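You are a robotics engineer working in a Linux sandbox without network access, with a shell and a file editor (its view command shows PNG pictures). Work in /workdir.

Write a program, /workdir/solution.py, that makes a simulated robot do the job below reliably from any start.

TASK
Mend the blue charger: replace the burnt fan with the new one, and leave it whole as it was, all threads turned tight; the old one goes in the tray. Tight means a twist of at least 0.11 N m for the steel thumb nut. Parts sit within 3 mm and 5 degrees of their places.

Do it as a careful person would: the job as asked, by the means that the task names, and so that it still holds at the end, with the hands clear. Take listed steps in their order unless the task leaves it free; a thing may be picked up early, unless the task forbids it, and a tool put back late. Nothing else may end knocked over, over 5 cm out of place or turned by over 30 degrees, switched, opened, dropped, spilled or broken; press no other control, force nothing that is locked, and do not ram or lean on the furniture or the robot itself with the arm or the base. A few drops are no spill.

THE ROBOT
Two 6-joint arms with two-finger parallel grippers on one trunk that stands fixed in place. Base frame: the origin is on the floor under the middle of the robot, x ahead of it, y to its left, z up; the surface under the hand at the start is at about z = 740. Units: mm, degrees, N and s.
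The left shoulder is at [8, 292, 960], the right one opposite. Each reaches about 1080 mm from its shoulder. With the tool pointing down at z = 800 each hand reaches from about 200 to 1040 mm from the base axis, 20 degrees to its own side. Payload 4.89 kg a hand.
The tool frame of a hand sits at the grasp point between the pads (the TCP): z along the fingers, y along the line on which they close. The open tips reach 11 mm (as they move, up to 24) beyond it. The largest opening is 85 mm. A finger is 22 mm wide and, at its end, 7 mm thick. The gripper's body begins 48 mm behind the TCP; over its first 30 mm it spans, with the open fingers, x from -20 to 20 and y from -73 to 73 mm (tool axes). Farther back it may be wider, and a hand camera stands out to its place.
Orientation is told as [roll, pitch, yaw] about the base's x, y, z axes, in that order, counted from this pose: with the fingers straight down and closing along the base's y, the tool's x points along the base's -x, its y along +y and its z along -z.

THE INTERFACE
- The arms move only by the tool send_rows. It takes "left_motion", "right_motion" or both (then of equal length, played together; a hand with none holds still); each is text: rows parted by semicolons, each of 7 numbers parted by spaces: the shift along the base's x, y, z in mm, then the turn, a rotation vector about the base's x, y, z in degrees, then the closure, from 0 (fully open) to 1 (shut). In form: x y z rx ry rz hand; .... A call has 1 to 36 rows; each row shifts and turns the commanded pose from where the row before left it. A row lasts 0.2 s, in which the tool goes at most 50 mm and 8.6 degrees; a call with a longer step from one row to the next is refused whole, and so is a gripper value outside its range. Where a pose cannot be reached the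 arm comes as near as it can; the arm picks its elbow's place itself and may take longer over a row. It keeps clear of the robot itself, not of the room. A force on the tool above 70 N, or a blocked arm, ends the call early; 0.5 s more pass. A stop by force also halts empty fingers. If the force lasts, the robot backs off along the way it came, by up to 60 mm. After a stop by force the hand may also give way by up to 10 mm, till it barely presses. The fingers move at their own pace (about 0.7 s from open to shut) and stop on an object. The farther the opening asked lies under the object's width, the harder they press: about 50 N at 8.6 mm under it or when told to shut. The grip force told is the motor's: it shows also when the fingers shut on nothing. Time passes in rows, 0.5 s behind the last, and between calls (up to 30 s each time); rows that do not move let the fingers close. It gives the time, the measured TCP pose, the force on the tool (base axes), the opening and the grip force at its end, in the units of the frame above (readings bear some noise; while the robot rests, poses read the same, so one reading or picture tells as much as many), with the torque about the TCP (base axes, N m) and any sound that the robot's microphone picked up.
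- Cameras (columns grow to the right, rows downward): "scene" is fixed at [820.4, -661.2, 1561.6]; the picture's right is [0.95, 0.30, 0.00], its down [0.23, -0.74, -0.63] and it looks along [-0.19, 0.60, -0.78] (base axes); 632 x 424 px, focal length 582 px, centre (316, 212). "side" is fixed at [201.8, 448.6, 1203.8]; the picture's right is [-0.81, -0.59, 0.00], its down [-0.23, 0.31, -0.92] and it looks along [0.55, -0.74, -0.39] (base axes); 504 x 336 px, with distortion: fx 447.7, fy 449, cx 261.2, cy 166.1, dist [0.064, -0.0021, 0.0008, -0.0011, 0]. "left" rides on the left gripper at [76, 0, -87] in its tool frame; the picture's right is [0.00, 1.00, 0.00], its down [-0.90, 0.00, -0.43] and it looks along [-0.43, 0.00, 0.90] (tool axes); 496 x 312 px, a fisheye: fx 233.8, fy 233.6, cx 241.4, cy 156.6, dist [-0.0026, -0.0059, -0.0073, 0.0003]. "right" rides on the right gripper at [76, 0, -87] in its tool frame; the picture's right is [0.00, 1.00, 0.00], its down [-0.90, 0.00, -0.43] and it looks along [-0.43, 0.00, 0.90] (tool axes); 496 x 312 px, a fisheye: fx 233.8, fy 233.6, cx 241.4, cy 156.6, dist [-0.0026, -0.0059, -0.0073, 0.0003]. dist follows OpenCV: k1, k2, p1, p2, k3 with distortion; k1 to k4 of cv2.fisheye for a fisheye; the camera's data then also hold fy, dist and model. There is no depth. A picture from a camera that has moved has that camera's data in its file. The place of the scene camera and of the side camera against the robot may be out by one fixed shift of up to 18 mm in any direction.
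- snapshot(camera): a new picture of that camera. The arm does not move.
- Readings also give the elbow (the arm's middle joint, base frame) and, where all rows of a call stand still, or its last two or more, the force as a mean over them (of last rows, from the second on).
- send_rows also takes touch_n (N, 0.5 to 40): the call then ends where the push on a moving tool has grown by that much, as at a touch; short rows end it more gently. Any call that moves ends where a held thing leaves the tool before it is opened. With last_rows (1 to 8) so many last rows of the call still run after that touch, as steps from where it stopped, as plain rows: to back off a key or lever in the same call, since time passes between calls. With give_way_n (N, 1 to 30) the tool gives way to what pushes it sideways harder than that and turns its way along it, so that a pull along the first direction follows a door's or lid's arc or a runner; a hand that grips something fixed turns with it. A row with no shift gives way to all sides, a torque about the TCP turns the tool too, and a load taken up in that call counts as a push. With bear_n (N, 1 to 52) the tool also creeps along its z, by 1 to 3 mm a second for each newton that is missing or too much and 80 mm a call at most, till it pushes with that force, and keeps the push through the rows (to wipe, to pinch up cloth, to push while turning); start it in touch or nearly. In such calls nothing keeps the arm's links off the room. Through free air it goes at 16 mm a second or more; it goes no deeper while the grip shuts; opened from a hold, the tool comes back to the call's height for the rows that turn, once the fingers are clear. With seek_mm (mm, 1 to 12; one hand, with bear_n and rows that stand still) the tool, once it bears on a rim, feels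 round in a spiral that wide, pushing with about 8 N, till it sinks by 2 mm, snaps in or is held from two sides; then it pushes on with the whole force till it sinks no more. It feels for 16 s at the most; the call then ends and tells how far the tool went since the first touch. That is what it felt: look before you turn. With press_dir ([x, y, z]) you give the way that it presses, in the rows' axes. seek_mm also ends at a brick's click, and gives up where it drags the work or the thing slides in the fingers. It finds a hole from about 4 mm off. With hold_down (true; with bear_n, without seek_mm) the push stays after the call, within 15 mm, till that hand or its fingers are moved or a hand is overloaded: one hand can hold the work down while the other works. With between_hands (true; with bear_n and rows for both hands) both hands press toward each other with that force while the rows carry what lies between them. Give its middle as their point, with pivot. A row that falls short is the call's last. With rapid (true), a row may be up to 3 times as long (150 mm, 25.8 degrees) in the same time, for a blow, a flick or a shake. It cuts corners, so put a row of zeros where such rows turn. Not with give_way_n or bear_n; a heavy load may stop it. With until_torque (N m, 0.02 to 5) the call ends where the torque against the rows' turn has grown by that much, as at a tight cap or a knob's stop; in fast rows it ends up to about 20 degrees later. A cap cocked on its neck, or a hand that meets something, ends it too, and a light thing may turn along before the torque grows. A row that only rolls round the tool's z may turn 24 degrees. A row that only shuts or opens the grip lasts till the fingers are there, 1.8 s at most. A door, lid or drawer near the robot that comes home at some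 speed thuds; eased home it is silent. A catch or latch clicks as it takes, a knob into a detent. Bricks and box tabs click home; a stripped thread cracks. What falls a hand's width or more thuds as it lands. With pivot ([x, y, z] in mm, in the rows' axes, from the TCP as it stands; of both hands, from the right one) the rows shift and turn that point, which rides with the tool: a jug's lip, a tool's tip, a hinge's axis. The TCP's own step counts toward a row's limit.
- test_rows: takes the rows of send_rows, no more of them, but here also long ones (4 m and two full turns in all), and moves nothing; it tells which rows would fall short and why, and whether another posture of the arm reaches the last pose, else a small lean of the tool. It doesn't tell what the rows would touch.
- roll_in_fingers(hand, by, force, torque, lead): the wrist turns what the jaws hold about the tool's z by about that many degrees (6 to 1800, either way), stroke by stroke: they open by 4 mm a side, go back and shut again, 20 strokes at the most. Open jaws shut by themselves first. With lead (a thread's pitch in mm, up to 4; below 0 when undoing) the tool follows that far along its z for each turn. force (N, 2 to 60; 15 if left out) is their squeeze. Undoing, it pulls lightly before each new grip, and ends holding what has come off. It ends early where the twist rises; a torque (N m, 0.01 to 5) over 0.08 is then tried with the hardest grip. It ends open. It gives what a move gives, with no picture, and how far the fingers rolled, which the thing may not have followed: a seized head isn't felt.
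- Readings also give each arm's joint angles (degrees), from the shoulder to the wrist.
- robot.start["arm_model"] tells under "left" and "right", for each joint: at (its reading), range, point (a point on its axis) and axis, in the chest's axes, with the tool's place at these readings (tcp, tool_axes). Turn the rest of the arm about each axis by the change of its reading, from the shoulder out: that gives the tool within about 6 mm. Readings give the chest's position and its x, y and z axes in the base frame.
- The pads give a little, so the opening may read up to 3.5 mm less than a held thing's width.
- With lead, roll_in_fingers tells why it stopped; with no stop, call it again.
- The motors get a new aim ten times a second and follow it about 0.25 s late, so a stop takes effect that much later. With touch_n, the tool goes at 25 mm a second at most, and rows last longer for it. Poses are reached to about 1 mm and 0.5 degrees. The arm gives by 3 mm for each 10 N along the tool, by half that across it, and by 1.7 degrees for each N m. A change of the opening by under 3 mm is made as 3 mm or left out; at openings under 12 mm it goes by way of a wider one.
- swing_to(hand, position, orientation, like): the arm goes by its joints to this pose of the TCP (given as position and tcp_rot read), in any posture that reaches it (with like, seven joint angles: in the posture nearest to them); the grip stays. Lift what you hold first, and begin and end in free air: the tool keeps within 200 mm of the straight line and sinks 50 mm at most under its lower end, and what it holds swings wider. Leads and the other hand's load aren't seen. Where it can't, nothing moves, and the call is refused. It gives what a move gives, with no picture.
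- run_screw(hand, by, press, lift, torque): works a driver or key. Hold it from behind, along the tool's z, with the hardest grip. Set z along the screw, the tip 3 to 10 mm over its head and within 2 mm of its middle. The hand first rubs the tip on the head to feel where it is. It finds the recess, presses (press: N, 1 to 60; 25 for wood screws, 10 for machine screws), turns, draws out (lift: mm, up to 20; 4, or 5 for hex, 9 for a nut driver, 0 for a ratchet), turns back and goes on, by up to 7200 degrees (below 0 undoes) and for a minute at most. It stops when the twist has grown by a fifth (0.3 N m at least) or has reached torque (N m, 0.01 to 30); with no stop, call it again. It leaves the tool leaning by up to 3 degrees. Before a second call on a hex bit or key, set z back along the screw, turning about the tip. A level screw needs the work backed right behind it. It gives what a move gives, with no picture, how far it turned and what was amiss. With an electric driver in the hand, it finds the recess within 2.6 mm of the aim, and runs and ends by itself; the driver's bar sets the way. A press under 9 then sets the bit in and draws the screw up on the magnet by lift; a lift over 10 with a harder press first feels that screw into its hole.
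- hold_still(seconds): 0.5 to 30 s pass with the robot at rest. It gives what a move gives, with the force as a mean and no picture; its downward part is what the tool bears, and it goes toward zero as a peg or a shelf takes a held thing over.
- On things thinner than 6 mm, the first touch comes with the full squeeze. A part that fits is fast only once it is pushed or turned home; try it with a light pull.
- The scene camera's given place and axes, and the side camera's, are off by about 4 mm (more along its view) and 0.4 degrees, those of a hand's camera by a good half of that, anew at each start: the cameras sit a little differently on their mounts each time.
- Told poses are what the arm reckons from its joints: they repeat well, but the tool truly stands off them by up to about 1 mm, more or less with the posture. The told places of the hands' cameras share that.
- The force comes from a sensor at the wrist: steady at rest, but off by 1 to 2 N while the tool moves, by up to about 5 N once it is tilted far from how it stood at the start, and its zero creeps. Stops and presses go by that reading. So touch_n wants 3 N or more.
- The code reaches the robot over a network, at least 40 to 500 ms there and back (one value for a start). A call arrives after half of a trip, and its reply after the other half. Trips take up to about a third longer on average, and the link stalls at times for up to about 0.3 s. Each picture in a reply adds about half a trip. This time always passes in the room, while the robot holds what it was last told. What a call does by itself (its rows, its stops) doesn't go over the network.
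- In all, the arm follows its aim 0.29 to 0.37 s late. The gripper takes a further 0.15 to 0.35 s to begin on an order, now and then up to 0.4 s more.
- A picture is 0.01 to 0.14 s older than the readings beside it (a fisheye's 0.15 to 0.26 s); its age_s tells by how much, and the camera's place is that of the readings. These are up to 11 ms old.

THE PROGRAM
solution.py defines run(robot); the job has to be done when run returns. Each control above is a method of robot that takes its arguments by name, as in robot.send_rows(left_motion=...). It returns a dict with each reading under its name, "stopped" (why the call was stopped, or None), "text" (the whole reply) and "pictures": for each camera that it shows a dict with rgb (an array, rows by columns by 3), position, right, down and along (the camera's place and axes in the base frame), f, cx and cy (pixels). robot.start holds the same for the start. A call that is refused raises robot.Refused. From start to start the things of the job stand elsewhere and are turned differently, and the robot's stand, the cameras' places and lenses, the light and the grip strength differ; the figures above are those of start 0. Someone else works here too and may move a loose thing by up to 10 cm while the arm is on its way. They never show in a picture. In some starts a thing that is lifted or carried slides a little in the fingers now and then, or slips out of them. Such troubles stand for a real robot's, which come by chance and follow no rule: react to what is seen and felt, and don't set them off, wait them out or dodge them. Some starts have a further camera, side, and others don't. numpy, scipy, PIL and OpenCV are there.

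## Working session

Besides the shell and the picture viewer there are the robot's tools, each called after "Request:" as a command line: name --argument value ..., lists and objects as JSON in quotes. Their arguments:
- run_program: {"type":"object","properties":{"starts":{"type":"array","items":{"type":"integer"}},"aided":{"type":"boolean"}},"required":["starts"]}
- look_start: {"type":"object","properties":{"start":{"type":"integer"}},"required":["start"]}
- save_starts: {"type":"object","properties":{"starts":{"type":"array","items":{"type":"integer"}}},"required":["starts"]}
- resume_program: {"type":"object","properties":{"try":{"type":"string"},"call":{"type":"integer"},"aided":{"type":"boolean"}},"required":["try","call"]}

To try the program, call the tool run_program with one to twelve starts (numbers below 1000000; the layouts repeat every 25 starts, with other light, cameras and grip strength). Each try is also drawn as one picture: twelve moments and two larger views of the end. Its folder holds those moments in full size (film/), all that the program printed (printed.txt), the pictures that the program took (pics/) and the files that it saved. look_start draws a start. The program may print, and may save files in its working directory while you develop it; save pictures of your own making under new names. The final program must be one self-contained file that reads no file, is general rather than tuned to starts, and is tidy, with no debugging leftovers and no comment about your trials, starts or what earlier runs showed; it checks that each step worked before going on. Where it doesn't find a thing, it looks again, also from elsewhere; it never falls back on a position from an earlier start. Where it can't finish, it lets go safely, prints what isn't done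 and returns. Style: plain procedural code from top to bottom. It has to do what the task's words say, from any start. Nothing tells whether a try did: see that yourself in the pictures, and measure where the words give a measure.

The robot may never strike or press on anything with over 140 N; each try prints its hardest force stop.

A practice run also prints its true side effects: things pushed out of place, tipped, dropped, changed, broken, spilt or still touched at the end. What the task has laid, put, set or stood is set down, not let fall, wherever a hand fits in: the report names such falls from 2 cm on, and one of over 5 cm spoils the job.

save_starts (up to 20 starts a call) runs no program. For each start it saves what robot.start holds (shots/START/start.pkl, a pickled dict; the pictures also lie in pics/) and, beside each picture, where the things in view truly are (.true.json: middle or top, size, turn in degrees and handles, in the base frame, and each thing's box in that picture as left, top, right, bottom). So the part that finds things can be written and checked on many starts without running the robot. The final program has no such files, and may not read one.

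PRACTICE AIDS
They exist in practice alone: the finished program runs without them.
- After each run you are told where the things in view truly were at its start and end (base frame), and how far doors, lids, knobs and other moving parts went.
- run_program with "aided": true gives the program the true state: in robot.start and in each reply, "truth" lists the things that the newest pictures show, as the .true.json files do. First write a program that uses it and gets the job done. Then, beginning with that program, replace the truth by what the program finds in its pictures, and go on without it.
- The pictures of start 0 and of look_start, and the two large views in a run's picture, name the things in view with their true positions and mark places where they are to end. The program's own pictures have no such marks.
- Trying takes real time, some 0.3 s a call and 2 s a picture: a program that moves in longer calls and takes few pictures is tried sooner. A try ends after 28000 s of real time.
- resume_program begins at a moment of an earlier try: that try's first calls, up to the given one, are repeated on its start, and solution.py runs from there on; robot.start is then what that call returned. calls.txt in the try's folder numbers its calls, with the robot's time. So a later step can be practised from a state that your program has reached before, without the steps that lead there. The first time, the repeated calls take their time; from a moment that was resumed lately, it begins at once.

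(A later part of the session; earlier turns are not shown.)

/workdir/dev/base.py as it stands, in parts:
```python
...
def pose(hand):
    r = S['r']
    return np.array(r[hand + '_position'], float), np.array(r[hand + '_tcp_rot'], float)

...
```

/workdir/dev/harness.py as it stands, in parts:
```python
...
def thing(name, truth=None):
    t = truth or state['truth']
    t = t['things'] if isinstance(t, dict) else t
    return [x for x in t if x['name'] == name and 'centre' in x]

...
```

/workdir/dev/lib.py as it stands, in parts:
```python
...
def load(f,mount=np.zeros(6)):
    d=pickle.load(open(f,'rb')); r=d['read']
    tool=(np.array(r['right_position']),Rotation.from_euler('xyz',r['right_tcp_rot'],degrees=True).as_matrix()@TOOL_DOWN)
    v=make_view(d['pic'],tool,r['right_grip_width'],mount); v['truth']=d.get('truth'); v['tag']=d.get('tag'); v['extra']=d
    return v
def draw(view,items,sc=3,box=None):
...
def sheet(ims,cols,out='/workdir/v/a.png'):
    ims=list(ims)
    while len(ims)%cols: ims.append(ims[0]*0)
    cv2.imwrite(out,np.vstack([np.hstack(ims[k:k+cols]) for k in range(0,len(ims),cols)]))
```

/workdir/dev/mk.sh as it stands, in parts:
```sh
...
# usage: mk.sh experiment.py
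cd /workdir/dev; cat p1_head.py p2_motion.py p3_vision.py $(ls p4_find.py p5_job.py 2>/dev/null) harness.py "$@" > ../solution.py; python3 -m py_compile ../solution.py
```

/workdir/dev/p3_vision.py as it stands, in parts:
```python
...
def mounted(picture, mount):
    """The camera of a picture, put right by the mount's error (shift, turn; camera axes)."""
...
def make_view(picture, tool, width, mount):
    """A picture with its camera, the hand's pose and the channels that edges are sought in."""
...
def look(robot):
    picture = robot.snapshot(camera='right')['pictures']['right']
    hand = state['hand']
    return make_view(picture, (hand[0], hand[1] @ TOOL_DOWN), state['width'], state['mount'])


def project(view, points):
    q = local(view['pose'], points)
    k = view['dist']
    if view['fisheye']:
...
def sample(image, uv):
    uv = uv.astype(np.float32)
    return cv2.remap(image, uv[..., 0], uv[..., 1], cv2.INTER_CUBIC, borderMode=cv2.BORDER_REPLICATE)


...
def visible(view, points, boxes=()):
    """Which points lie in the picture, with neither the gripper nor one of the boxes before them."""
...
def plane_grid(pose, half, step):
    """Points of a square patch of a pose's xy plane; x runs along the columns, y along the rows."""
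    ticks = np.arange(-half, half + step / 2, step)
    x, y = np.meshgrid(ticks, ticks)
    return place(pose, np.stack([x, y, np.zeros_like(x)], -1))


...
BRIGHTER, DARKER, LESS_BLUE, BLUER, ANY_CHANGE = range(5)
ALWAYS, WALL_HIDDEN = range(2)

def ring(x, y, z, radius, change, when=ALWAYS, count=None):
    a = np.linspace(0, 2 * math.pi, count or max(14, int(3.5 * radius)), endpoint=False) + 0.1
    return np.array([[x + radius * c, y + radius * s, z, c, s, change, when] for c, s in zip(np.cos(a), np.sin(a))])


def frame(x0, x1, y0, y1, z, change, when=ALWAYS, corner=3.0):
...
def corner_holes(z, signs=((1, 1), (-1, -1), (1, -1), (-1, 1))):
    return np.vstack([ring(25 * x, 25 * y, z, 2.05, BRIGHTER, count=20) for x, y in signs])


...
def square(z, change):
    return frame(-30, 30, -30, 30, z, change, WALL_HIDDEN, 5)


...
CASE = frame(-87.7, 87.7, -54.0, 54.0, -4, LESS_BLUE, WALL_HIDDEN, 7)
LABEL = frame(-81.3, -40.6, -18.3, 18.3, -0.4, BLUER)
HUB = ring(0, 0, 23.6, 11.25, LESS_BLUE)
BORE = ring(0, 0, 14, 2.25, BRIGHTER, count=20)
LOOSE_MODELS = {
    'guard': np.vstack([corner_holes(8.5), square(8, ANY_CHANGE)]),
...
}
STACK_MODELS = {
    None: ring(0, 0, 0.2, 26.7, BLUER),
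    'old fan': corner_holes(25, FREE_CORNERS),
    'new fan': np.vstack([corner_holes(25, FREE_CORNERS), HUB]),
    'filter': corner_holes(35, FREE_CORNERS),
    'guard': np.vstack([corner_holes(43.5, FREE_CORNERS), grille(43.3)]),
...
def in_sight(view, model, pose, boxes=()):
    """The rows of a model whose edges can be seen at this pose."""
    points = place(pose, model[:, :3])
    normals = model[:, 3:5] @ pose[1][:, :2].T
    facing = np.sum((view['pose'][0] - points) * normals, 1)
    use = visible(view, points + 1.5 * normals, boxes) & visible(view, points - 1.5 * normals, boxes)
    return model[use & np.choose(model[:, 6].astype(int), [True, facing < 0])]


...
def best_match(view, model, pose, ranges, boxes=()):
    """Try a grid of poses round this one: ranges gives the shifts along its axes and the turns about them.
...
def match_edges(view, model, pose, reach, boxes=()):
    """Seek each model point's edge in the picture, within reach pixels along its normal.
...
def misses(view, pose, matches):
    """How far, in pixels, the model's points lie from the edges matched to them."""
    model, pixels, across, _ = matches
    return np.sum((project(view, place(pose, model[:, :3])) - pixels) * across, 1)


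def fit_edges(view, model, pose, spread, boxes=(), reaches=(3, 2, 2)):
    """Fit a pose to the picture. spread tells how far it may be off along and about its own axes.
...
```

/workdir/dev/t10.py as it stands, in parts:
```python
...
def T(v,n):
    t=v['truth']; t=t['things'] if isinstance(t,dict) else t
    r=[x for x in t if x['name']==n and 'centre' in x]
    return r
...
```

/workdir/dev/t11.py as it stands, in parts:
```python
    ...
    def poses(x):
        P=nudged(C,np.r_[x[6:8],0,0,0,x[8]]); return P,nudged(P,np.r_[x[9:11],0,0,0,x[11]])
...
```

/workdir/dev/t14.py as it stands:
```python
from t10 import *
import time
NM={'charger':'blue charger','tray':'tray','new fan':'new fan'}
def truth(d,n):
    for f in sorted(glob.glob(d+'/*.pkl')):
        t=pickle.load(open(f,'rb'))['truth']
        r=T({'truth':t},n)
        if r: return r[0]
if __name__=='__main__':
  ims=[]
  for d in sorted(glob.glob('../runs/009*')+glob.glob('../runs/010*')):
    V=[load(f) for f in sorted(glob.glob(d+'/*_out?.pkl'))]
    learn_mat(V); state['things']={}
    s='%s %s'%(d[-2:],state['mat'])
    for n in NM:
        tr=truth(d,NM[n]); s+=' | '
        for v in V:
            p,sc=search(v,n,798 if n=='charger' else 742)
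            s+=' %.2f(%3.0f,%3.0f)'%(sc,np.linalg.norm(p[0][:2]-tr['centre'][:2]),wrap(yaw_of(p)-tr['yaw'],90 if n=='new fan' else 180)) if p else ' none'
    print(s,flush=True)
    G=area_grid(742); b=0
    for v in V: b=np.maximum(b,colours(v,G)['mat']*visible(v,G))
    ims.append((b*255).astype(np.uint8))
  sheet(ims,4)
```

```bash
cd /workdir/dev && cat > p1_head.py <<'EOF'
"""Replace the burnt fan of the blue charger, with the right arm and its hand camera.

Lengths are in mm and angles in degrees. A pose is a pair (place, axes). The frame of a
part lies in the middle of its underside, that of the charger in the middle of its top;
x points to the plug and its socket.
"""
import math

import cv2
import numpy as np
from scipy.optimize import least_squares
from scipy.spatial.transform import Rotation

# The work.
MAT_Z = 742.0
TRAY_Z = MAT_Z + 4.0
DECK_Z = MAT_Z + 56.0
STUD_Z = DECK_Z + 51.5
STUDS = {'nut 1': (-25.0, -25.0), 'nut 2': (25.0, 25.0)}
SEAT_Z = {'old fan': DECK_Z, 'new fan': DECK_Z, 'filter': DECK_Z + 25, 'guard': DECK_Z + 35, 'nut': DECK_Z + 43}
BOXES = {
    'charger': ((-88, -54, -56), (88, 54, 0)),
    'tray': ((-52, -60, 0), (52, 60, 24)),
    'old fan': ((-30, -30, 0), (30, 30, 25)),
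    'new fan': ((-30, -30, 0), (30, 30, 25)),
    'filter': ((-30, -30, 0), (30, 30, 10)),
    'guard': ((-30, -30, 0), (30, 30, 8)),
    'nut': ((-8, -8, 0), (8, 8, 14)),
}
PITCH = 0.8
BOARD_SLOPE = 1.5

# The robot.
FULLY_OPEN = 85.0
HAND_LENGTH = 242.0
ARM_LENGTH = 920.0
WRIST_OFFSET = 133.3
WRIST_LIMIT = 165.0
CAMERA_OFFSET = 76.0
TOOL_DOWN = np.diag([-1.0, 1.0, -1.0])
LEFT_PARKED = (450.0, 480.0, 1080.0)
TRAVEL_Z, VIEW_Z, LOOKOUT_Z = 905.0, 915.0, 1050.0
AREA_MIDDLE, AREA_HALF, CELL = (750.0, -80.0), 450.0, 2.5

state = {}


class Failed(Exception):
    """A step could not be done."""


def kind(name):
    return name.rstrip(' 12')


def height(name):
    return BOXES[kind(name)][1][2]


# ---------------------------------------------------------------- geometry

def turn(rotvec):
    return Rotation.from_rotvec(np.asarray(rotvec, float), degrees=True).as_matrix()


def turn_of(axes):
    return Rotation.from_matrix(axes).as_rotvec(degrees=True)


def about_z(angle):
    return turn([0, 0, angle])


def wrap(angle, period=360.0):
    return (angle + period / 2) % period - period / 2


def flat_pose(x, y, z, yaw):
    return np.array([x, y, z], float), about_z(yaw)


def yaw_of(pose):
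    return math.degrees(math.atan2(pose[1][1, 0], pose[1][0, 0]))


def tilt_of(pose):
    return math.degrees(math.acos(min(1.0, abs(pose[1][2, 2]))))


def place(pose, points):
    return np.asarray(points, float) @ pose[1].T + pose[0]


def local(pose, points):
    return (np.asarray(points, float) - pose[0]) @ pose[1]


def compose(a, b):
    return place(a, b[0]), a[1] @ b[1]


def relative(a, b):
    """Pose b in the frame of pose a."""
    return local(a, b[0]), a[1].T @ b[1]


def inverse(pose):
    return relative(pose, flat_pose(0, 0, 0, 0))


def nudged(pose, change):
    """A pose after a shift and a turn, both in the base's axes."""
    return pose[0] + change[:3], turn(change[3:]) @ pose[1]


def raised(pose, by):
    return pose[0] + [0, 0, by], pose[1]


def turned(pose, angle):
    return pose[0], pose[1] @ about_z(angle)


def apart(a, b):
    """The level distance between two poses."""
    return math.hypot(*(a[0] - b[0])[:2])


def tip_reach(width):
    """How far the finger tips stand beyond the TCP at this opening."""
    return float(np.interp(width, [0, 18, 25, 40, 60, 70, 85], [23.7, 23.6, 23.3, 21.9, 18.4, 15.8, 11.0]))

EOF
cat > p2_motion.py <<'EOF'

# ---------------------------------------------------------------- motion
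# The hand's pose has its z upward, so that its yaw and tilt read like those of a part.
# Its camera stands on the side of -x.

def note(reply):
    """Keep the newest readings of the right hand."""
    axes = Rotation.from_euler('xyz', reply['right_tcp_rot'], degrees=True).as_matrix()
    state.update(reply=reply, hand=(np.array(reply['right_position'], float), axes), width=reply['right_grip_width'],
                 wrist=reply['right_joint angles'][-1])
    if reply.get('stopped') or 'aim' not in state:
        state['aim'] = state['hand']
    return reply


def send(robot, steps, **options):
    """Play rows of shift and turn at the opening last asked. Tells whether they were stopped."""
    steps = np.diff(np.round(np.cumsum(steps, 0), 1), axis=0, prepend=0)
    closure = 1 - state['opening'] / FULLY_OPEN
    text = '; '.join(' '.join('%.1f' % value for value in step) + ' %.3f' % closure for step in steps)
    for step in steps:
        state['aim'] = nudged(state['aim'], step)
    stopped = bool(note(robot.send_rows(right_motion=text, **options))['stopped'])
    if state['held'] and state['width'] < 8:
        raise Failed('the %s slipped out of the fingers' % state['held'])
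    return stopped


def set_fingers(robot, opening):
    state['opening'] = opening
    send(robot, [np.zeros(6)])


def bearing(pose):
    """The angle of the shoulder's first joint with the hand at this pose."""
    x, y, _ = pose[0] - state['shoulder']
    return math.degrees(math.atan2(y, x) - math.asin(WRIST_OFFSET / max(math.hypot(x, y), WRIST_OFFSET)))


def wrist_turn(goal):
    """The turn about z that takes the hand to this pose, and the wrist joint's angle there."""
    unturned = state['wrist'] + bearing(goal) - bearing(state['hand'])
    wrist = wrap(unturned - yaw_of(goal) + yaw_of(state['hand']))
    return unturned - wrist, wrist


def with_wrist(pose, angle):
    """The same pose, turned so that the wrist joint stands at this angle."""
    return turned(pose, wrist_turn(pose)[1] - angle)


def stretch(pose):
    """How far from the shoulder this pose of the hand puts the wrist."""
    return np.linalg.norm(place(pose, [0, 0, HAND_LENGTH]) - state['shoulder'])


def within_reach(pose):
    """The pose itself or, where that is too far, the same with the hand leaning outward."""
    outward = pose[0] - state['shoulder']
    axis = np.array([outward[1], -outward[0], 0]) / math.hypot(outward[0], outward[1])
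    for angle in np.arange(0, 35, 0.25):
        leaning = pose[0], turn(angle * axis) @ pose[1]
        if stretch(leaning) <= ARM_LENGTH:
            break
    return leaning


def move(robot, goal, step=45.0, rest=1, **options):
    """Go straight to a pose of the hand. Tells whether something stopped it on the way."""
    start = aim = state['aim']
    spin = wrist_turn(goal)[0] + wrap(yaw_of(state['hand']) - yaw_of(start))
    lean = turn_of(goal[1] @ (about_z(spin) @ start[1]).T)
    shift = goal[0] - start[0]
    count = max(1, math.ceil(np.linalg.norm(shift) / step), math.ceil((abs(spin) + np.linalg.norm(lean)) / 8.2))
    steps = []
    for part in np.arange(1, count + 1) / count:
        axes = turn(part * lean) @ about_z(part * spin) @ start[1]
        steps.append(np.round(np.r_[start[0] + part * shift - aim[0], turn_of(axes @ aim[1].T)], 1))
        aim = nudged(aim, steps[-1])
    steps += [np.zeros(6)] * rest
    return any(send(robot, steps[first:first + 36], **options) for first in range(0, len(steps), 36))


def go(robot, goal, **options):
    """Move through free air, and make sure of getting there."""
    goal = within_reach(goal)
    for _ in range(2):
        if move(robot, goal, **options):
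            raise Failed('the hand met something on its way')
        if np.linalg.norm(goal[0] - state['hand'][0]) < 5:
            return
        state['aim'] = state['hand']
    raise Failed('the hand could not reach its aim')


def feel_to(robot, z, step, force):
    """Move up or down to a height. Tells whether a touch came first."""
    aim = state['aim']
    return move(robot, within_reach(raised(aim, z - aim[0][2])), step=step, touch_n=force)


def line_up(robot, goal):
    """Go to a pose close by, and correct what the arm's friction leaves over."""
    goal = within_reach(goal)
    go(robot, goal)
    for _ in range(6):
        miss = np.r_[goal[0] - state['hand'][0], turn_of(goal[1] @ state['hand'][1].T)]
        if math.hypot(miss[0], miss[1]) <= 0.3 and np.abs(miss[3:]).max() <= 0.4:
            break
        send(robot, [0.6 * miss, np.zeros(6)])


def rise(robot, z=TRAVEL_Z):
    if state['aim'][0][2] < z - 3:
        go(robot, raised(state['aim'], z - state['aim'][0][2]), step=30, rest=0)


def travel(robot, goal):
    """Go up, across and down to a pose in free air."""
    level = max(TRAVEL_Z, goal[0][2])
    rise(robot, min(level, max(TRAVEL_Z, state['aim'][0][2])) if apart(goal, state['aim']) < 30 else level)
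    if goal[0][2] < level:
        go(robot, raised(goal, level - goal[0][2]), rest=0)
    go(robot, goal)


def roll(robot, angle, per_row, lead=0.0, **options):
    """Turn the hand about its own axis, along a thread of this lead. Tells whether it was stopped."""
    count = max(1, math.ceil(abs(angle) / per_row))
    axis = state['aim'][1][:, 2]
    return send(robot, [np.r_[0, 0, lead / 360, axis] * angle / count] * count + [np.zeros(6)], **options)


def park_left_arm(robot):
    shift = np.array(LEFT_PARKED) - state['reply']['left_position']
    count = max(1, math.ceil(np.linalg.norm(shift) / 40))
    note(robot.send_rows(left_motion='; '.join(['%.1f %.1f %.1f 0 0 0 0' % tuple(shift / count)] * count)))

EOF
python3 - <<'EOF'
s=open('p3_vision.py').read()
s=s.replace("""ALWAYS, WALL_HIDDEN = range(2)""","""ALWAYS, WALL_HIDDEN, WALL_SHOWN = range(3)""")
s=s.replace("[True, facing < 0])]","[True, facing < 0, facing > 0])]")
a=s.index("LOOSE_MODELS = {"); b=s.index("STACK_MODELS = {")
s=s[:a]+'''HELD_MODELS = {
    'guard': corner_holes(8.5),
    'filter': corner_holes(10),
    'new fan': np.vstack([corner_holes(25), HUB]),
    'old fan': corner_holes(25),
    'nut': BORE,
}
LOOSE_MODELS = {
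    'charger': np.vstack([CASE, LABEL]),
    'tray': np.vstack([frame(-52, 52, -60, 60, 24, BLUER, WALL_HIDDEN, 8), frame(-52, 52, -60, 60, 0, BLUER, WALL_SHOWN, 8)]),
    'guard': np.vstack([HELD_MODELS['guard'], square(8, ANY_CHANGE)]),
    'filter': np.vstack([HELD_MODELS['filter'], square(10, ANY_CHANGE)]),
    'new fan': np.vstack([HELD_MODELS['new fan'], square(25, BRIGHTER)]),
    'old fan': np.vstack([HELD_MODELS['old fan'], square(25, ANY_CHANGE)]),
    'nut': np.vstack([BORE, ring(0, 0, 14, 7.8, ANY_CHANGE, WALL_HIDDEN)]),
}
'''+s[b:]
open('p3_vision.py','w').write(s)
EOF
cat > t16.py <<'EOF'
from t10 import *
cal=pickle.load(open('cal.pkl','rb'))
ims=[]
for d in sorted(cal)[:12]:
    f=glob.glob(d+'/*tray.pkl')[0]; v=load(f,cal[d][0]); t=T(v,'tray')[0]; P=flat_pose(*t['centre'][:2],742,t['yaw'])
    sh=np.arange(-9,9.1,1.5)
    p,sc=best_match(v,LOOSE_MODELS['tray'],P,[sh,sh,0,0,0,np.arange(-6,6.1,1.5)])
    p2,sc2=best_match(v,LOOSE_MODELS['tray'],turned(P,90),[sh,sh,0,0,0,np.arange(-6,6.1,1.5)])
    p,q=fit_edges(v,LOOSE_MODELS['tray'],p,[2,2,0,0,0,2])
    print(d[-2:],'%.2f %.2f %.2f'%(sc,sc2,q),p[0]-P[0],'%.1f'%(yaw_of(p)-yaw_of(P)))
    ims.append(draw(v,[(LOOSE_MODELS['tray'],p,[])],3,(160,30,320,190)))
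sheet(ims[:6],3)
EOF
python3 t16.py
```

```text
26 0.94 0.64 1.00 [ 1.26  0.4  -0.  ] -0.3
27 0.94 0.61 0.88 [ 0.8  -0.27 -0.  ] -0.5Traceback (most recent call last):
  File "/workdir/dev/t16.py", line 5, in <module>
    f=glob.glob(d+'/*tray.pkl')[0]; v=load(f,cal[d][0]); t=T(v,'tray')[0]; P=flat_pose(*t['centre'][:2],742,t['yaw'])
      ~~~~~~~~~~~~~~~~~~~~~~~~~^^^
IndexError: list index out of range
```

View /workdir/v/a.png

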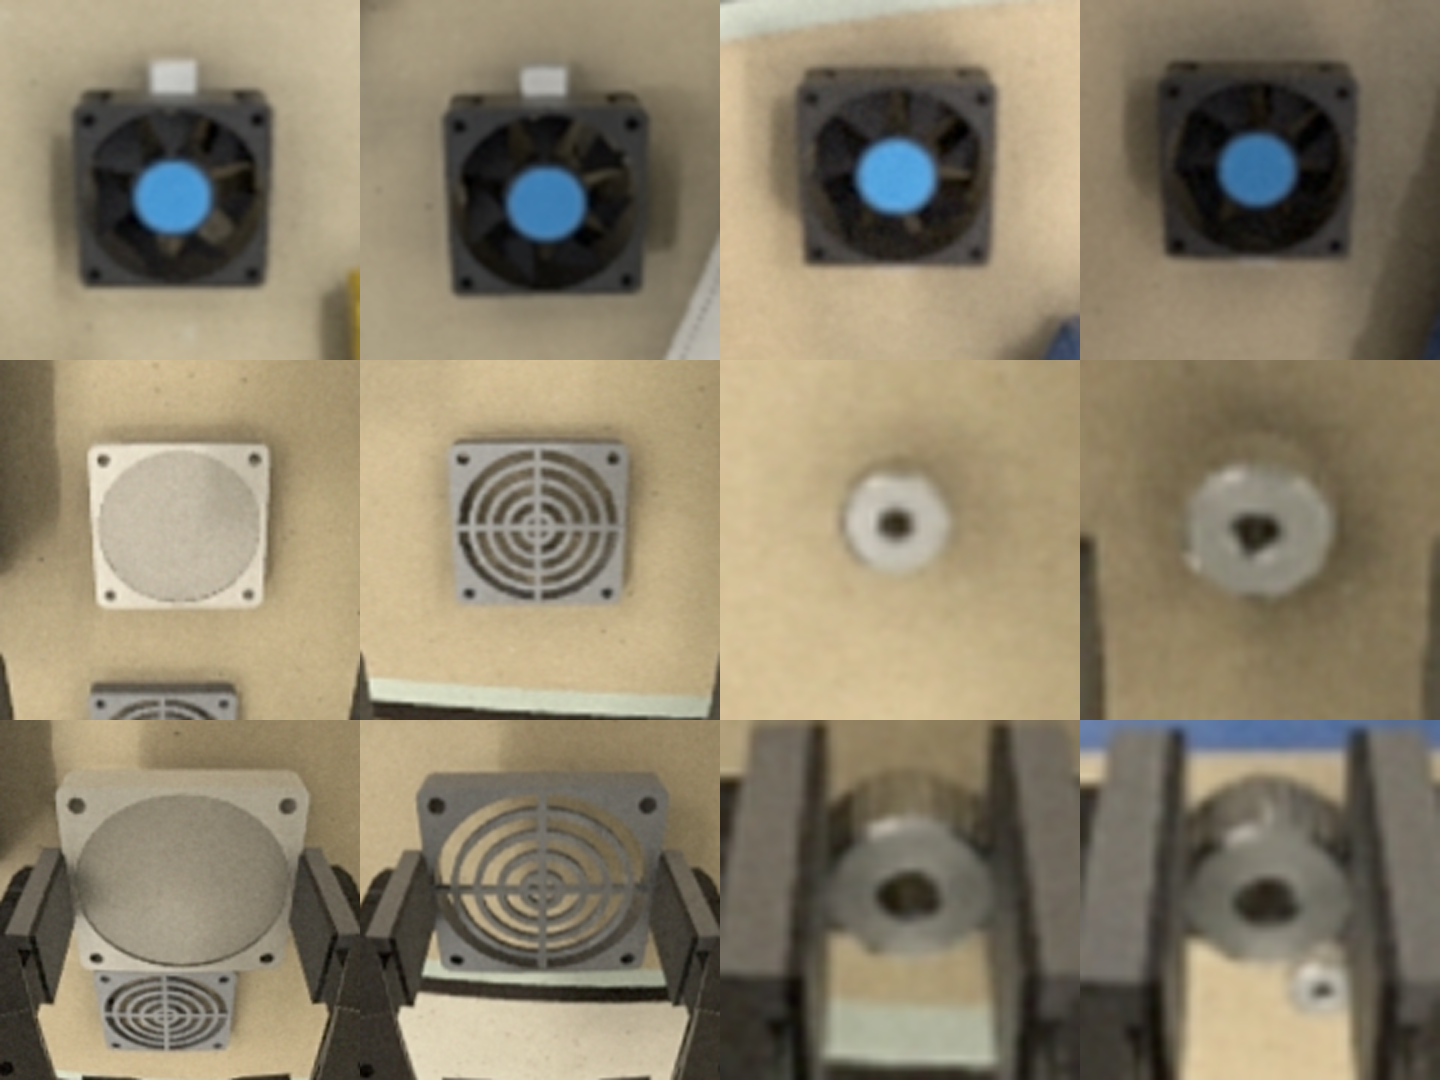

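```bash
cd /workdir/dev && python3 - <<'EOF'
s=open('p3_vision.py').read()
s=s.replace('''    hand = state['hand']
    return make_view(picture, (hand[0], hand[1] @ TOOL_DOWN), state['width'], state['mount'])
''','''    hand = state['hand']
    view = make_view(picture, (hand[0], hand[1] @ TOOL_DOWN), state['width'], state['mount'])
    if state['held']:
        low, high = BOXES[kind(state['held'])]
        view['boxes'].append((compose(hand, state['grip']), np.subtract(low, (4, 1, 5)), np.add(high, (4, 1, 1))))
    return view
''')
open('p3_vision.py','w').write(s)
EOF
cat > p4_find.py <<'EOF'

# ---------------------------------------------------------------- colours
# How a thing looks from above: its colour, the height above its frame at which that shows, the yaws to try.

LOOKS = {
    'charger': ('blue', 0, range(0, 180, 5)),
    'tray': ('yellow', 13, range(0, 180, 5)),
    'new fan': ('black', 20, range(0, 90, 6)),
    'old fan': ('brown', 20, range(0, 90, 6)),
    'filter': ('pale', 8, range(0, 90, 6)),
    'guard': ('pale', 7, range(0, 90, 6)),
    'nut': ('pale', 12, [0]),
}


def tones(rgb):
    """Lightness, coolness and greenness, on a scale where the light's colour only adds a constant."""
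    red, green, blue = np.moveaxis(np.log(np.maximum(rgb, 0) + 4), -1, 0)
    return np.stack([green, blue - red, green - (red + blue) / 2], -1)


def ramp(value, low, high):
    return np.clip((value - low) / (high - low), 0, 1)


def colours(view, points):
    """How much each point of a grid looks like each colour, judged against the mat's."""
    light, cool, green = np.moveaxis(tones(sample(view['soft'], project(view, points))) - state['mat'], -1, 0)
    lit = ramp(light, -1.5, -1.1)
    hub = ramp(cool, 0.9, 1.2) * ramp(green, 0.02, 0.1)
    return {'mat': lit * ramp(np.hypot(cool, 2 * green), 0.26, 0.16),
            'blue': ramp(cool, 0.55, 0.8) * ramp(light, -2.0, -1.6),
            'yellow': ramp(cool, -0.4, -0.7) * ramp(green, 0.15, 0.3),
            'black': np.maximum(1 - lit, hub),
            'brown': ramp(light, -0.5, -0.9) * ramp(cool, 0.4, 0.2),
            'pale': lit * ramp(cool, 0.04, 0.24) * ramp(cool, 0.9, 0.7)}


def area_grid(z):
    return plane_grid(flat_pose(*AREA_MIDDLE, z, 0), AREA_HALF, CELL)


def learn_mat(views):
    """The mat's colour is the commonest one in the middle of the work area."""
    points = plane_grid(flat_pose(*AREA_MIDDLE, MAT_Z, 0), 170, 4)
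    seen = np.vstack([tones(sample(view['soft'], project(view, points)))[visible(view, points)] for view in views])
    seen = seen[(seen[:, 0] > math.log(45)) & (seen[:, 1] > -1) & (seen[:, 1] < 0.3)]
    if len(seen) < 200:
        raise Failed('the mat is not to be seen')
    tone = np.median(seen, 0)
    for width in (0.2, 0.12, 0.08):
        tone = np.median(seen[np.abs(seen[:, 1] - tone[1]) < width], 0)
    state['mat'] = tone


def map_mat(views):
    """Note where the mat is bare, where things can stand on it, and the foot of the board behind it."""
    points = area_grid(MAT_Z)
    like = np.max([colours(view, points)['mat'] * visible(view, points) for view in views], 0)
    patches = cv2.morphologyEx((like > 0.8).astype(np.uint8), cv2.MORPH_OPEN, np.ones((7, 7), np.uint8))
    _, labels, sizes, middles = cv2.connectedComponentsWithStats(patches, connectivity=4)
    off_middle = np.linalg.norm(middles * CELL - AREA_HALF, axis=1)
    bare = (patches > 0) & ((sizes[:, cv2.CC_STAT_AREA] > 1500) & (off_middle < 250))[labels]
    if not bare.any():
        raise Failed('the mat is not to be seen')
    rows = bare.any(1)
    x, y = np.where(bare, points[..., 0], 0).max(1)[rows], points[rows, 0, 1]
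    foot = least_squares(lambda line: line[0] + line[1] * y - x, [np.median(x), 0], loss='cauchy', f_scale=6).x
    outline = cv2.convexHull(cv2.findNonZero(bare.astype(np.uint8)))
    area = cv2.dilate(cv2.fillConvexPoly(np.zeros_like(patches), outline, 1), np.ones((25, 25), np.uint8)) > 0
    state.update(bare=bare, foot=foot, area=area & (points[..., 0] < foot[0] + foot[1] * points[..., 1]))


def search(view, name, z):
    """The place in a picture that looks most like this thing standing at height z: its pose and a score."""
    colour, top, yaws = LOOKS[kind(name)]
    half = np.array(BOXES[kind(name)][1][:2])
    points = area_grid(z + top)
    seen = visible(view, points)
    found = colours(view, points)
    like, mat = (found[colour] * seen).astype(np.float32), (found['mat'] * seen).astype(np.float32)
    for other, pose in state['things'].items():
        if other != name and LOOKS[kind(other)][0] == colour:
            like *= np.abs(local(pose, points)[..., :2]).max(-1) > BOXES[kind(other)][1][0] + 5
    best = None, 0.0
    for yaw in yaws:
        patch = plane_grid(flat_pose(0, 0, 0, -yaw), CELL * math.ceil(np.linalg.norm(half + 16) / CELL), CELL)
        beyond = (np.abs(patch[..., :2]) - half).max(-1)
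        inside = ramp(beyond, CELL / 2, -CELL / 2)
        around = ramp(beyond, 16, 16 - CELL) - inside
        inside, around = inside / inside.sum(), around / around.sum()
        stands_out, on_mat = (cv2.filter2D(image, -1, zone, borderType=cv2.BORDER_CONSTANT)
                              for image, zone in ((like, inside - around), (mat, around)))
        scores = stands_out * (0.3 + 0.7 * on_mat) * state['area']
        cell = np.unravel_index(scores.argmax(), scores.shape)
        if scores[cell] > best[1]:
            best = flat_pose(*points[cell][:2], z, yaw), float(scores[cell])
    return best


# ---------------------------------------------------------------- room for the hand

def stack_boxes(charger):
    """Boxes round what sits on the studs."""
    boxes = [(charger, (-31, -31, 0), (31, 31, SEAT_Z[name] + height(name) - DECK_Z - 1)) for name in state['stack'][-1:]]
    return boxes + [(charger, np.r_[STUDS[nut], 43] - (8, 8, 0), np.r_[STUDS[nut], 56] + (8, 8, 0)) for nut in state['nuts']]


def clearance(hand, opening, spared=None):
    """The least distance from the hand's fingers, body and camera to the board and the things."""
    side = opening / 2
    outline = [(11, side + 8, -tip_reach(opening)), (12, side + 12, 5), (15, side + 27, 30), (20, 73, 48), (20, 35, 48)]
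    outline = [(a * x, b * y, z) for x, y, z in outline for a in (-1, 1) for b in (-1, 1)]
    points = place(hand, outline + [(x, y, 62) for x in (-55, -80, -105) for y in (-28, 0, 28)])
    foot = state['foot'][0] + state['foot'][1] * points[:, 1]
    gaps = [(points[:, 2] - MAT_Z + BOARD_SLOPE * (foot - points[:, 0])).min() / math.hypot(1, BOARD_SLOPE)]
    boxes = [(pose, *BOXES[kind(name)]) for name, pose in state['things'].items() if name != spared]
    if 'charger' in state['things'] and spared != 'charger':
        boxes.append((state['things']['charger'], (-33, -33, 0), (33, 33, 58)))
    for pose, low, high in boxes:
        inside = local(pose, points)
        beyond = np.maximum(low - inside, inside - high)
        gaps.append((np.linalg.norm(np.maximum(beyond, 0), axis=1) + np.minimum(beyond.max(1), 0)).min())
    return min(gaps)


def merit(hand, opening, spared=None):
    """How well a pose suits the hand: room round it, easy reach, little turning, the wrist off its limits."""
    spin, wrist = wrist_turn(hand)
    return (min(clearance(within_reach(hand), opening, spared), 25) - 0.3 * max(0, stretch(hand) - ARM_LENGTH)
            - 0.02 * abs(spin) - 100 * (abs(wrist) > WRIST_LIMIT + 5))


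# ---------------------------------------------------------------- finding things

LOOKOUTS = ((635, -120), (835, -120), (700, -280), (700, 60), (850, -280), (850, 60), (560, -200), (560, 0))
SHIFTS, TWISTS = np.arange(-9, 9.1, 1.5), np.arange(-6, 6.1, 1.5)


def measure(view, name, guess):
    """The pose of a thing that stands near the guessed one, or None if it does not show there."""
    model = LOOSE_MODELS[kind(name)]
    boxes = stack_boxes(guess) if name == 'charger' else []
    twists = [0] if kind(name) == 'nut' else TWISTS
    pose, score = max((best_match(view, model, turned(guess, angle), [SHIFTS, SHIFTS, 0, 0, 0, twists], boxes)
                       for angle in {'charger': (0, 180), 'tray': (0, 90)}.get(name, (0,))), key=lambda match: match[1])
    pose, share = fit_edges(view, model, pose, [2, 2, 0, 0, 0, 2 * np.any(twists)], boxes)
    log('measure', name, pose, score, share)
    return pose if score > 0.3 and share > 0.4 else None


def plug_side(view, fan):
    """The new fan's pose, turned so that x points to its white plug."""
    def whiteness(pose):
        points = plane_grid(compose(pose, flat_pose(36.5, 0, 8, 0)), 2, 1)
        return colours(view, points)['pale'].mean()

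    return max((turned(fan, angle) for angle in (0, 90, 180, 270)), key=whiteness)


def viewpoint(name, yaw=None):
    """A pose of the hand that puts its camera over a thing."""
    pose = state['things'][name]

    def facing(angle):
        middle, beyond = pose[0], CAMERA_OFFSET - 25
        if name == 'charger':
            middle, beyond = place(pose, [-25 - 15 * math.cos(math.radians(angle - yaw_of(pose))), 0, 0]), CAMERA_OFFSET
        return flat_pose(*(middle + about_z(angle) @ [beyond, 0, 0])[:2], VIEW_Z, angle)

    if yaw is not None:
        return facing(yaw)
    return max((facing(yaw_of(pose) + angle) for angle in range(0, 360, 90)), key=lambda hand: merit(hand, FULLY_OPEN))


def confirm(robot, name, yaw):
    """Look at a thing from above, and follow it up if it stands elsewhere. Gives the last view, or None."""
    for _ in range(4):
        guess = state['things'][name]
        travel(robot, viewpoint(name, yaw))
        view = look(robot)
        pose = measure(view, name, guess)
        if pose is None:
            pose, score = search(view, name, DECK_Z if name == 'charger' else MAT_Z)
            log('search', name, pose, score)
            if score < 0.15:
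                return None
        elif apart(pose, guess) < 12 and abs(wrap(yaw_of(pose) - yaw_of(guess))) < 20:
            state['things'][name] = plug_side(view, pose) if name == 'new fan' else pose
            return view
        state['things'][name] = pose
    return None


def find(robot, name, yaw=None):
    """Find a thing: where it was last seen, else from one lookout after another. Gives a close view of it."""
    view = name in state['things'] and confirm(robot, name, yaw)
    for spot in LOOKOUTS:
        if view:
            break
        travel(robot, flat_pose(*spot, LOOKOUT_Z, 0))
        pose, score = search(look(robot), name, DECK_Z if name == 'charger' else MAT_Z)
        log('lookout', name, pose, score)
        if score > 0.2:
            state['things'][name] = pose
            view = confirm(robot, name, yaw)
    if not view:
        state['things'].pop(name, None)
        raise Failed('the %s is not to be found' % name)
    return view


def fit_stack(view, top):
    """The charger's pose by its label and by this topmost part of its stack, and how well that part shows."""
    charger = state['things']['charger']
    nuts = stack_boxes(charger)[len(state['stack'][-1:]):]
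    charger, _ = fit_edges(view, np.vstack([LABEL, STACK_MODELS[top]]), charger, [1.5, 1.5, 0, 0, 0, 1], nuts)
    _, score = best_match(view, STACK_MODELS[top], charger, [[-0.5, 0, 0.5], [-0.5, 0, 0.5], 0, 0, 0, 0], nuts)
    log('stack', top, charger, score)
    return charger, score


def find_studs(robot, yaw):
    """The charger's pose, as finely as the studs need it."""
    view = find(robot, 'charger', yaw)
    state['things']['charger'], _ = fit_stack(view, state['stack'][-1] if state['stack'] else None)
    return state['things']['charger']


def survey(robot):
    """Get to know the mat, and roughly where the charger, the tray and the new fan stand."""
    views = []
    for spot in LOOKOUTS[:2]:
        travel(robot, flat_pose(*spot, LOOKOUT_Z, 0))
        views.append(look(robot))
    learn_mat(views)
    map_mat(views)
    for name, z in (('charger', DECK_Z), ('tray', MAT_Z), ('new fan', MAT_Z)):
        pose, score = max((search(view, name, z) for view in views), key=lambda found: found[1])
        log('survey', name, pose, score)
        if score > 0.3:
            state['things'][name] = pose
        else:
            find(robot, name)


def fit_mount(views, charger):
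    """The camera's mounting error and the charger's pose that best explain several views of it."""
    model = np.vstack([LABEL, STACK_MODELS['guard']])
    matches = []
    for view in views:
        pose, _ = fit_edges(view, LOOSE_MODELS['charger'], charger, [5, 5, 0, 0, 0, 3], stack_boxes(charger), (8, 5, 3))
        pose, _ = fit_edges(view, model, pose, [2, 2, 3, 0.3, 0.3, 1], stack_boxes(pose))
        matches.append(match_edges(view, model, pose, 2, stack_boxes(pose)))

    def shifted(pose, by):
        return nudged(pose, np.r_[by[:2], 0, 0, 0, by[2]])

    def errors(x):
        case = shifted(charger, x[6:9])
        guard = shifted(case, x[9:])
        parts = [x[:3] / 2.5, x[3:6] / 0.2, x[9:] / 0.5]
        for view, match in zip(views, matches):
            camera = mounted(view['picture'], x[:6])
            miss = np.where(match[0][:, 2] > 20, misses(camera, guard, match), misses(camera, case, match))
            parts.append(miss * np.clip(match[3] / 8, 0, 1))
        return np.concatenate(parts)

    fit = least_squares(errors, np.zeros(12), loss='soft_l1', f_scale=0.3)
    return fit.x[:6], shifted(charger, fit.x[6:9]), math.sqrt(np.mean(fit.fun ** 2))


def calibrate(robot):
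    """Find how the camera sits on the hand, from pictures of the charger taken with the wrist turned."""
    for _ in range(3):
        find(robot, 'charger')
        charger, views = state['things']['charger'], []
        side = math.copysign(120, state['wrist'])
        for wrist, z in ((side, 895), (side, 960), (0, 960), (0, 895), (-side, 895), (-side, 960)):
            go(robot, with_wrist(flat_pose(*charger[0][:2], z, 0), wrist))
            views.append(look(robot))
        for _ in range(2):
            mount, charger, miss = fit_mount(views, charger)
            views = [make_view(view['picture'], view['tool'], view['width'], mount) for view in views]
        log('mount', mount, charger, miss)
        if miss < 0.8:
            state['mount'], state['things']['charger'] = mount, charger
            return
    raise Failed('the pictures of the charger do not agree')

EOF
cat >> lib.py <<'EOF'
LOG=[]
def fmt(x):
    if isinstance(x,tuple) and len(x)==2 and hasattr(x[0],'shape'): return '(%.1f %.1f %.1f | %.1f)'%(*x[0],yaw_of(x))
    if isinstance(x,float): return '%.2f'%x
    return str(x)
def log(*a): LOG.append(a)
def last(): return ' '.join(fmt(x) for x in LOG[-1])
state.update(held=None,things={},stack=['old fan','filter','guard'],nuts=['nut 1','nut 2'],shoulder=np.array([60.,-420,960]))
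EOF
cat > t17.py <<'EOF'
from t14 import *
cal=pickle.load(open('cal.pkl','rb'))
ims=[]
for d in sorted(cal):
    V=[load(f) for f in sorted(glob.glob(d+'/*_out?.pkl'))]
    t0=time.time(); learn_mat(V); map_mat(V); state['things']={}
    s=d[-2:]+' foot %s'%state['foot']
    for n in NM:
        tr=truth(d,NM[n])
        p,sc=max((search(v,n,798 if n=='charger' else 742) for v in V),key=lambda f:f[1]); state['things'][n]=p
        s+=' | %.2f(%3.0f,%3.0f)'%(sc,np.linalg.norm(p[0][:2]-tr['centre'][:2]),wrap(yaw_of(p)-tr['yaw'],90 if n=='new fan' else 180))
        for tag in {'charger':('ch1','ch0'),'tray':('tray',),'new fan':('fan_hi',)}[n]:
            F=glob.glob(d+'/*_%s.pkl'%tag)
            if not F: continue
            v=load(F[0],cal[d][0] if n!='charger' else np.zeros(6))
            measure(v,n,p); q=LOG[-1][2]; s+=' %.2f/%.2f'%LOG[-1][3:]
            if n=='new fan': q=plug_side(v,q)
            s+=' y%.0f'%wrap(yaw_of(q)-tr['yaw'],180 if n=='tray' else 360)
            measure(v,n,nudged(p,np.r_[18,14,0,0,0,10])); s+=' x%.2f/%.2f'%LOG[-1][3:]
    print(s,'%.0fs'%(time.time()-t0),flush=True)
    ims.append((state['bare']*155+state['area']*100).astype(np.uint8)[::2,::2])
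sheet(ims,6)
EOF
python3 t17.py
```

```text
26 foot [909.13  -0.03] | 0.45(  5,  2) 0.94/0.67 y-0 x0.23/0.22 0.95/0.77 y-0 x0.29/0.39 | 0.54(  3,  0) 0.94/1.00 y-0 x0.37/0.70 | 0.54(  4,  1) 0.98/0.93 y-1 x0.27/0.28 8s
27 foot [943.05   0.12] | 0.50(  5,  2) 0.85/0.49 y1 x0.32/0.22 0.90/0.56 y0 x0.37/0.60 | 0.50( 13,  0) 0.62/0.46 y-90 x0.47/0.75 | 0.71(  6, -3) 0.99/0.94 y-0 x0.30/0.36 8s
28 foot [993.81   0.27] | 0.41(  2, -2) 0.94/0.75 y-0 x0.28/0.23 0.94/0.99 y0 x0.32/0.42 | 0.50(  3,  0) | 0.72(  7,  2) 7s
29 foot [1037.43    0.17] | 0.49(  2, -2) 0.96/0.76 y-0 x0.32/0.31 0.96/0.97 y-0 x0.33/0.79 | 0.60(  0,  0) 0.93/1.00 y-0 x0.39/0.53 | 0.62(  3, -2) 0.98/0.97 y0 x0.24/0.28 8s
25 foot [926.72   0.06] | 0.52(  5,  1) 0.94/0.73 y-0 x0.38/0.75 0.94/0.88 y-0 x0.46/0.86 | 0.59(  5,  0) 0.93/1.00 y-0 x0.48/0.72 | 0.65(  1, -2) 0.98/0.96 y-0 x0.38/0.27 8s
30 foot [974.02  -0.05] | 0.46(  2, -2) 0.95/0.77 y0 x0.33/0.76 0.94/0.99 y0 x0.40/0.99 | 0.49(  8,  0) 0.92/1.00 y0 x0.53/0.69 | 0.65(  4,  0) 0.99/0.98 y-0 x0.36/0.24 8s
31 foot [964.19  -0.03] | 0.41(  6, -1) 0.89/0.62 y-0 x0.33/0.32 0.92/0.65 y-0 x0.39/0.33 | 0.52(  0,  0) 0.94/0.89 y0 x0.34/0.24 | 0.64(  2,  4) 0.94/0.93 y-0 x0.21/0.22 8s
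32 foot [826.15   0.09] | 0.53(  2,  2) 0.96/0.96 y0 x0.34/0.95 0.95/0.99 y0 x0.46/1.00 | 0.59(  3,  0) 0.94/1.00 y-0 x0.48/0.73 | 0.62(  4, -1) 0.93/0.86 y-1 x0.30/0.27 8s
34 foot [984.75  -0.03] | 0.44(  6, -2) 0.93/0.70 y0 x0.37/0.40 0.95/0.74 y0 x0.44/0.60 | 0.63(  1,  0) 0.90/0.96 y-0 x0.35/0.61 | 0.50(  5, -3) 0.97/0.91 y-90 x0.25/0.33 8s
35 foot [978.02  -0.  ] | 0.49(  1,  2) 0.97/1.00 y0 x0.23/0.52 0.96/1.00 y0 x0.26/0.52 | 0.50(  3,  0) 0.95/0.98 y0 x0.51/0.72 | 0.59(  1, -4) 0.99/0.99 y0 x0.30/0.30 8s
36 foot [1113.45    0.01] | 0.49(  2, -2) 0.96/1.00 y-1 x0.41/0.52 0.94/1.00 y-1 x0.41/0.55 | 0.49(  6,  0) 0.88/0.96 y0 x0.54/0.67 | 0.57(  5,  2) 0.94/0.88 y0 x0.36/0.24 8s
40 foot [1047.93   -0.14] | 0.46(  5, -2) 0.91/0.50 y-0 x0.44/0.35 0.93/0.54 y-0 x0.47/0.55 | 0.50(  6,  0) 0.93/0.86 y-0 x0.50/0.73 | 0.64(  4,  0) 0.98/0.99 y-0 x0.34/0.37 8s
42 foot [1004.96    0.1 ] | 0.43(  6,  1) 0.90/0.47 y-0 x0.30/0.62 0.93/0.82 y0 x0.37/0.73 | 0.75(  2,  1) 0.93/0.98 y-0 x0.35/0.65 | 0.59(  7,  2) 0.99/0.99 y0 x0.29/0.30 7s
43 foot [986.39   0.19] | 0.51(  4,  2) 0.93/0.54 y1 x0.24/0.25 0.94/0.85 y0 x0.22/0.32 | 0.66(  4,  0) 0.94/0.94 y0 x0.53/0.74 | 0.55( 10,  4) 0.99/0.99 y0 x0.22/0.24 7s
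47 foot [886.06  -0.06] | 0.42(  7, -1) 0.89/0.56 y-0 x0.40/0.57 0.92/0.82 y0 x0.47/0.80 | 0.61(  1,  1) 0.92/0.92 y0 x0.39/0.54 | 0.63(  4, -3) 0.97/0.95 y-0 x0.28/0.28 7s
49 foot [977.87  -0.09] | 0.41(  8, -1) 0.87/0.49 y-1 x0.37/0.41 0.90/0.70 y-0 x0.41/0.50 | 0.73(  1, -1) 0.91/0.96 y-1 x0.37/0.58 | 0.64(  3,  3) 0.97/0.81 y-1 x0.20/0.31 8s
```

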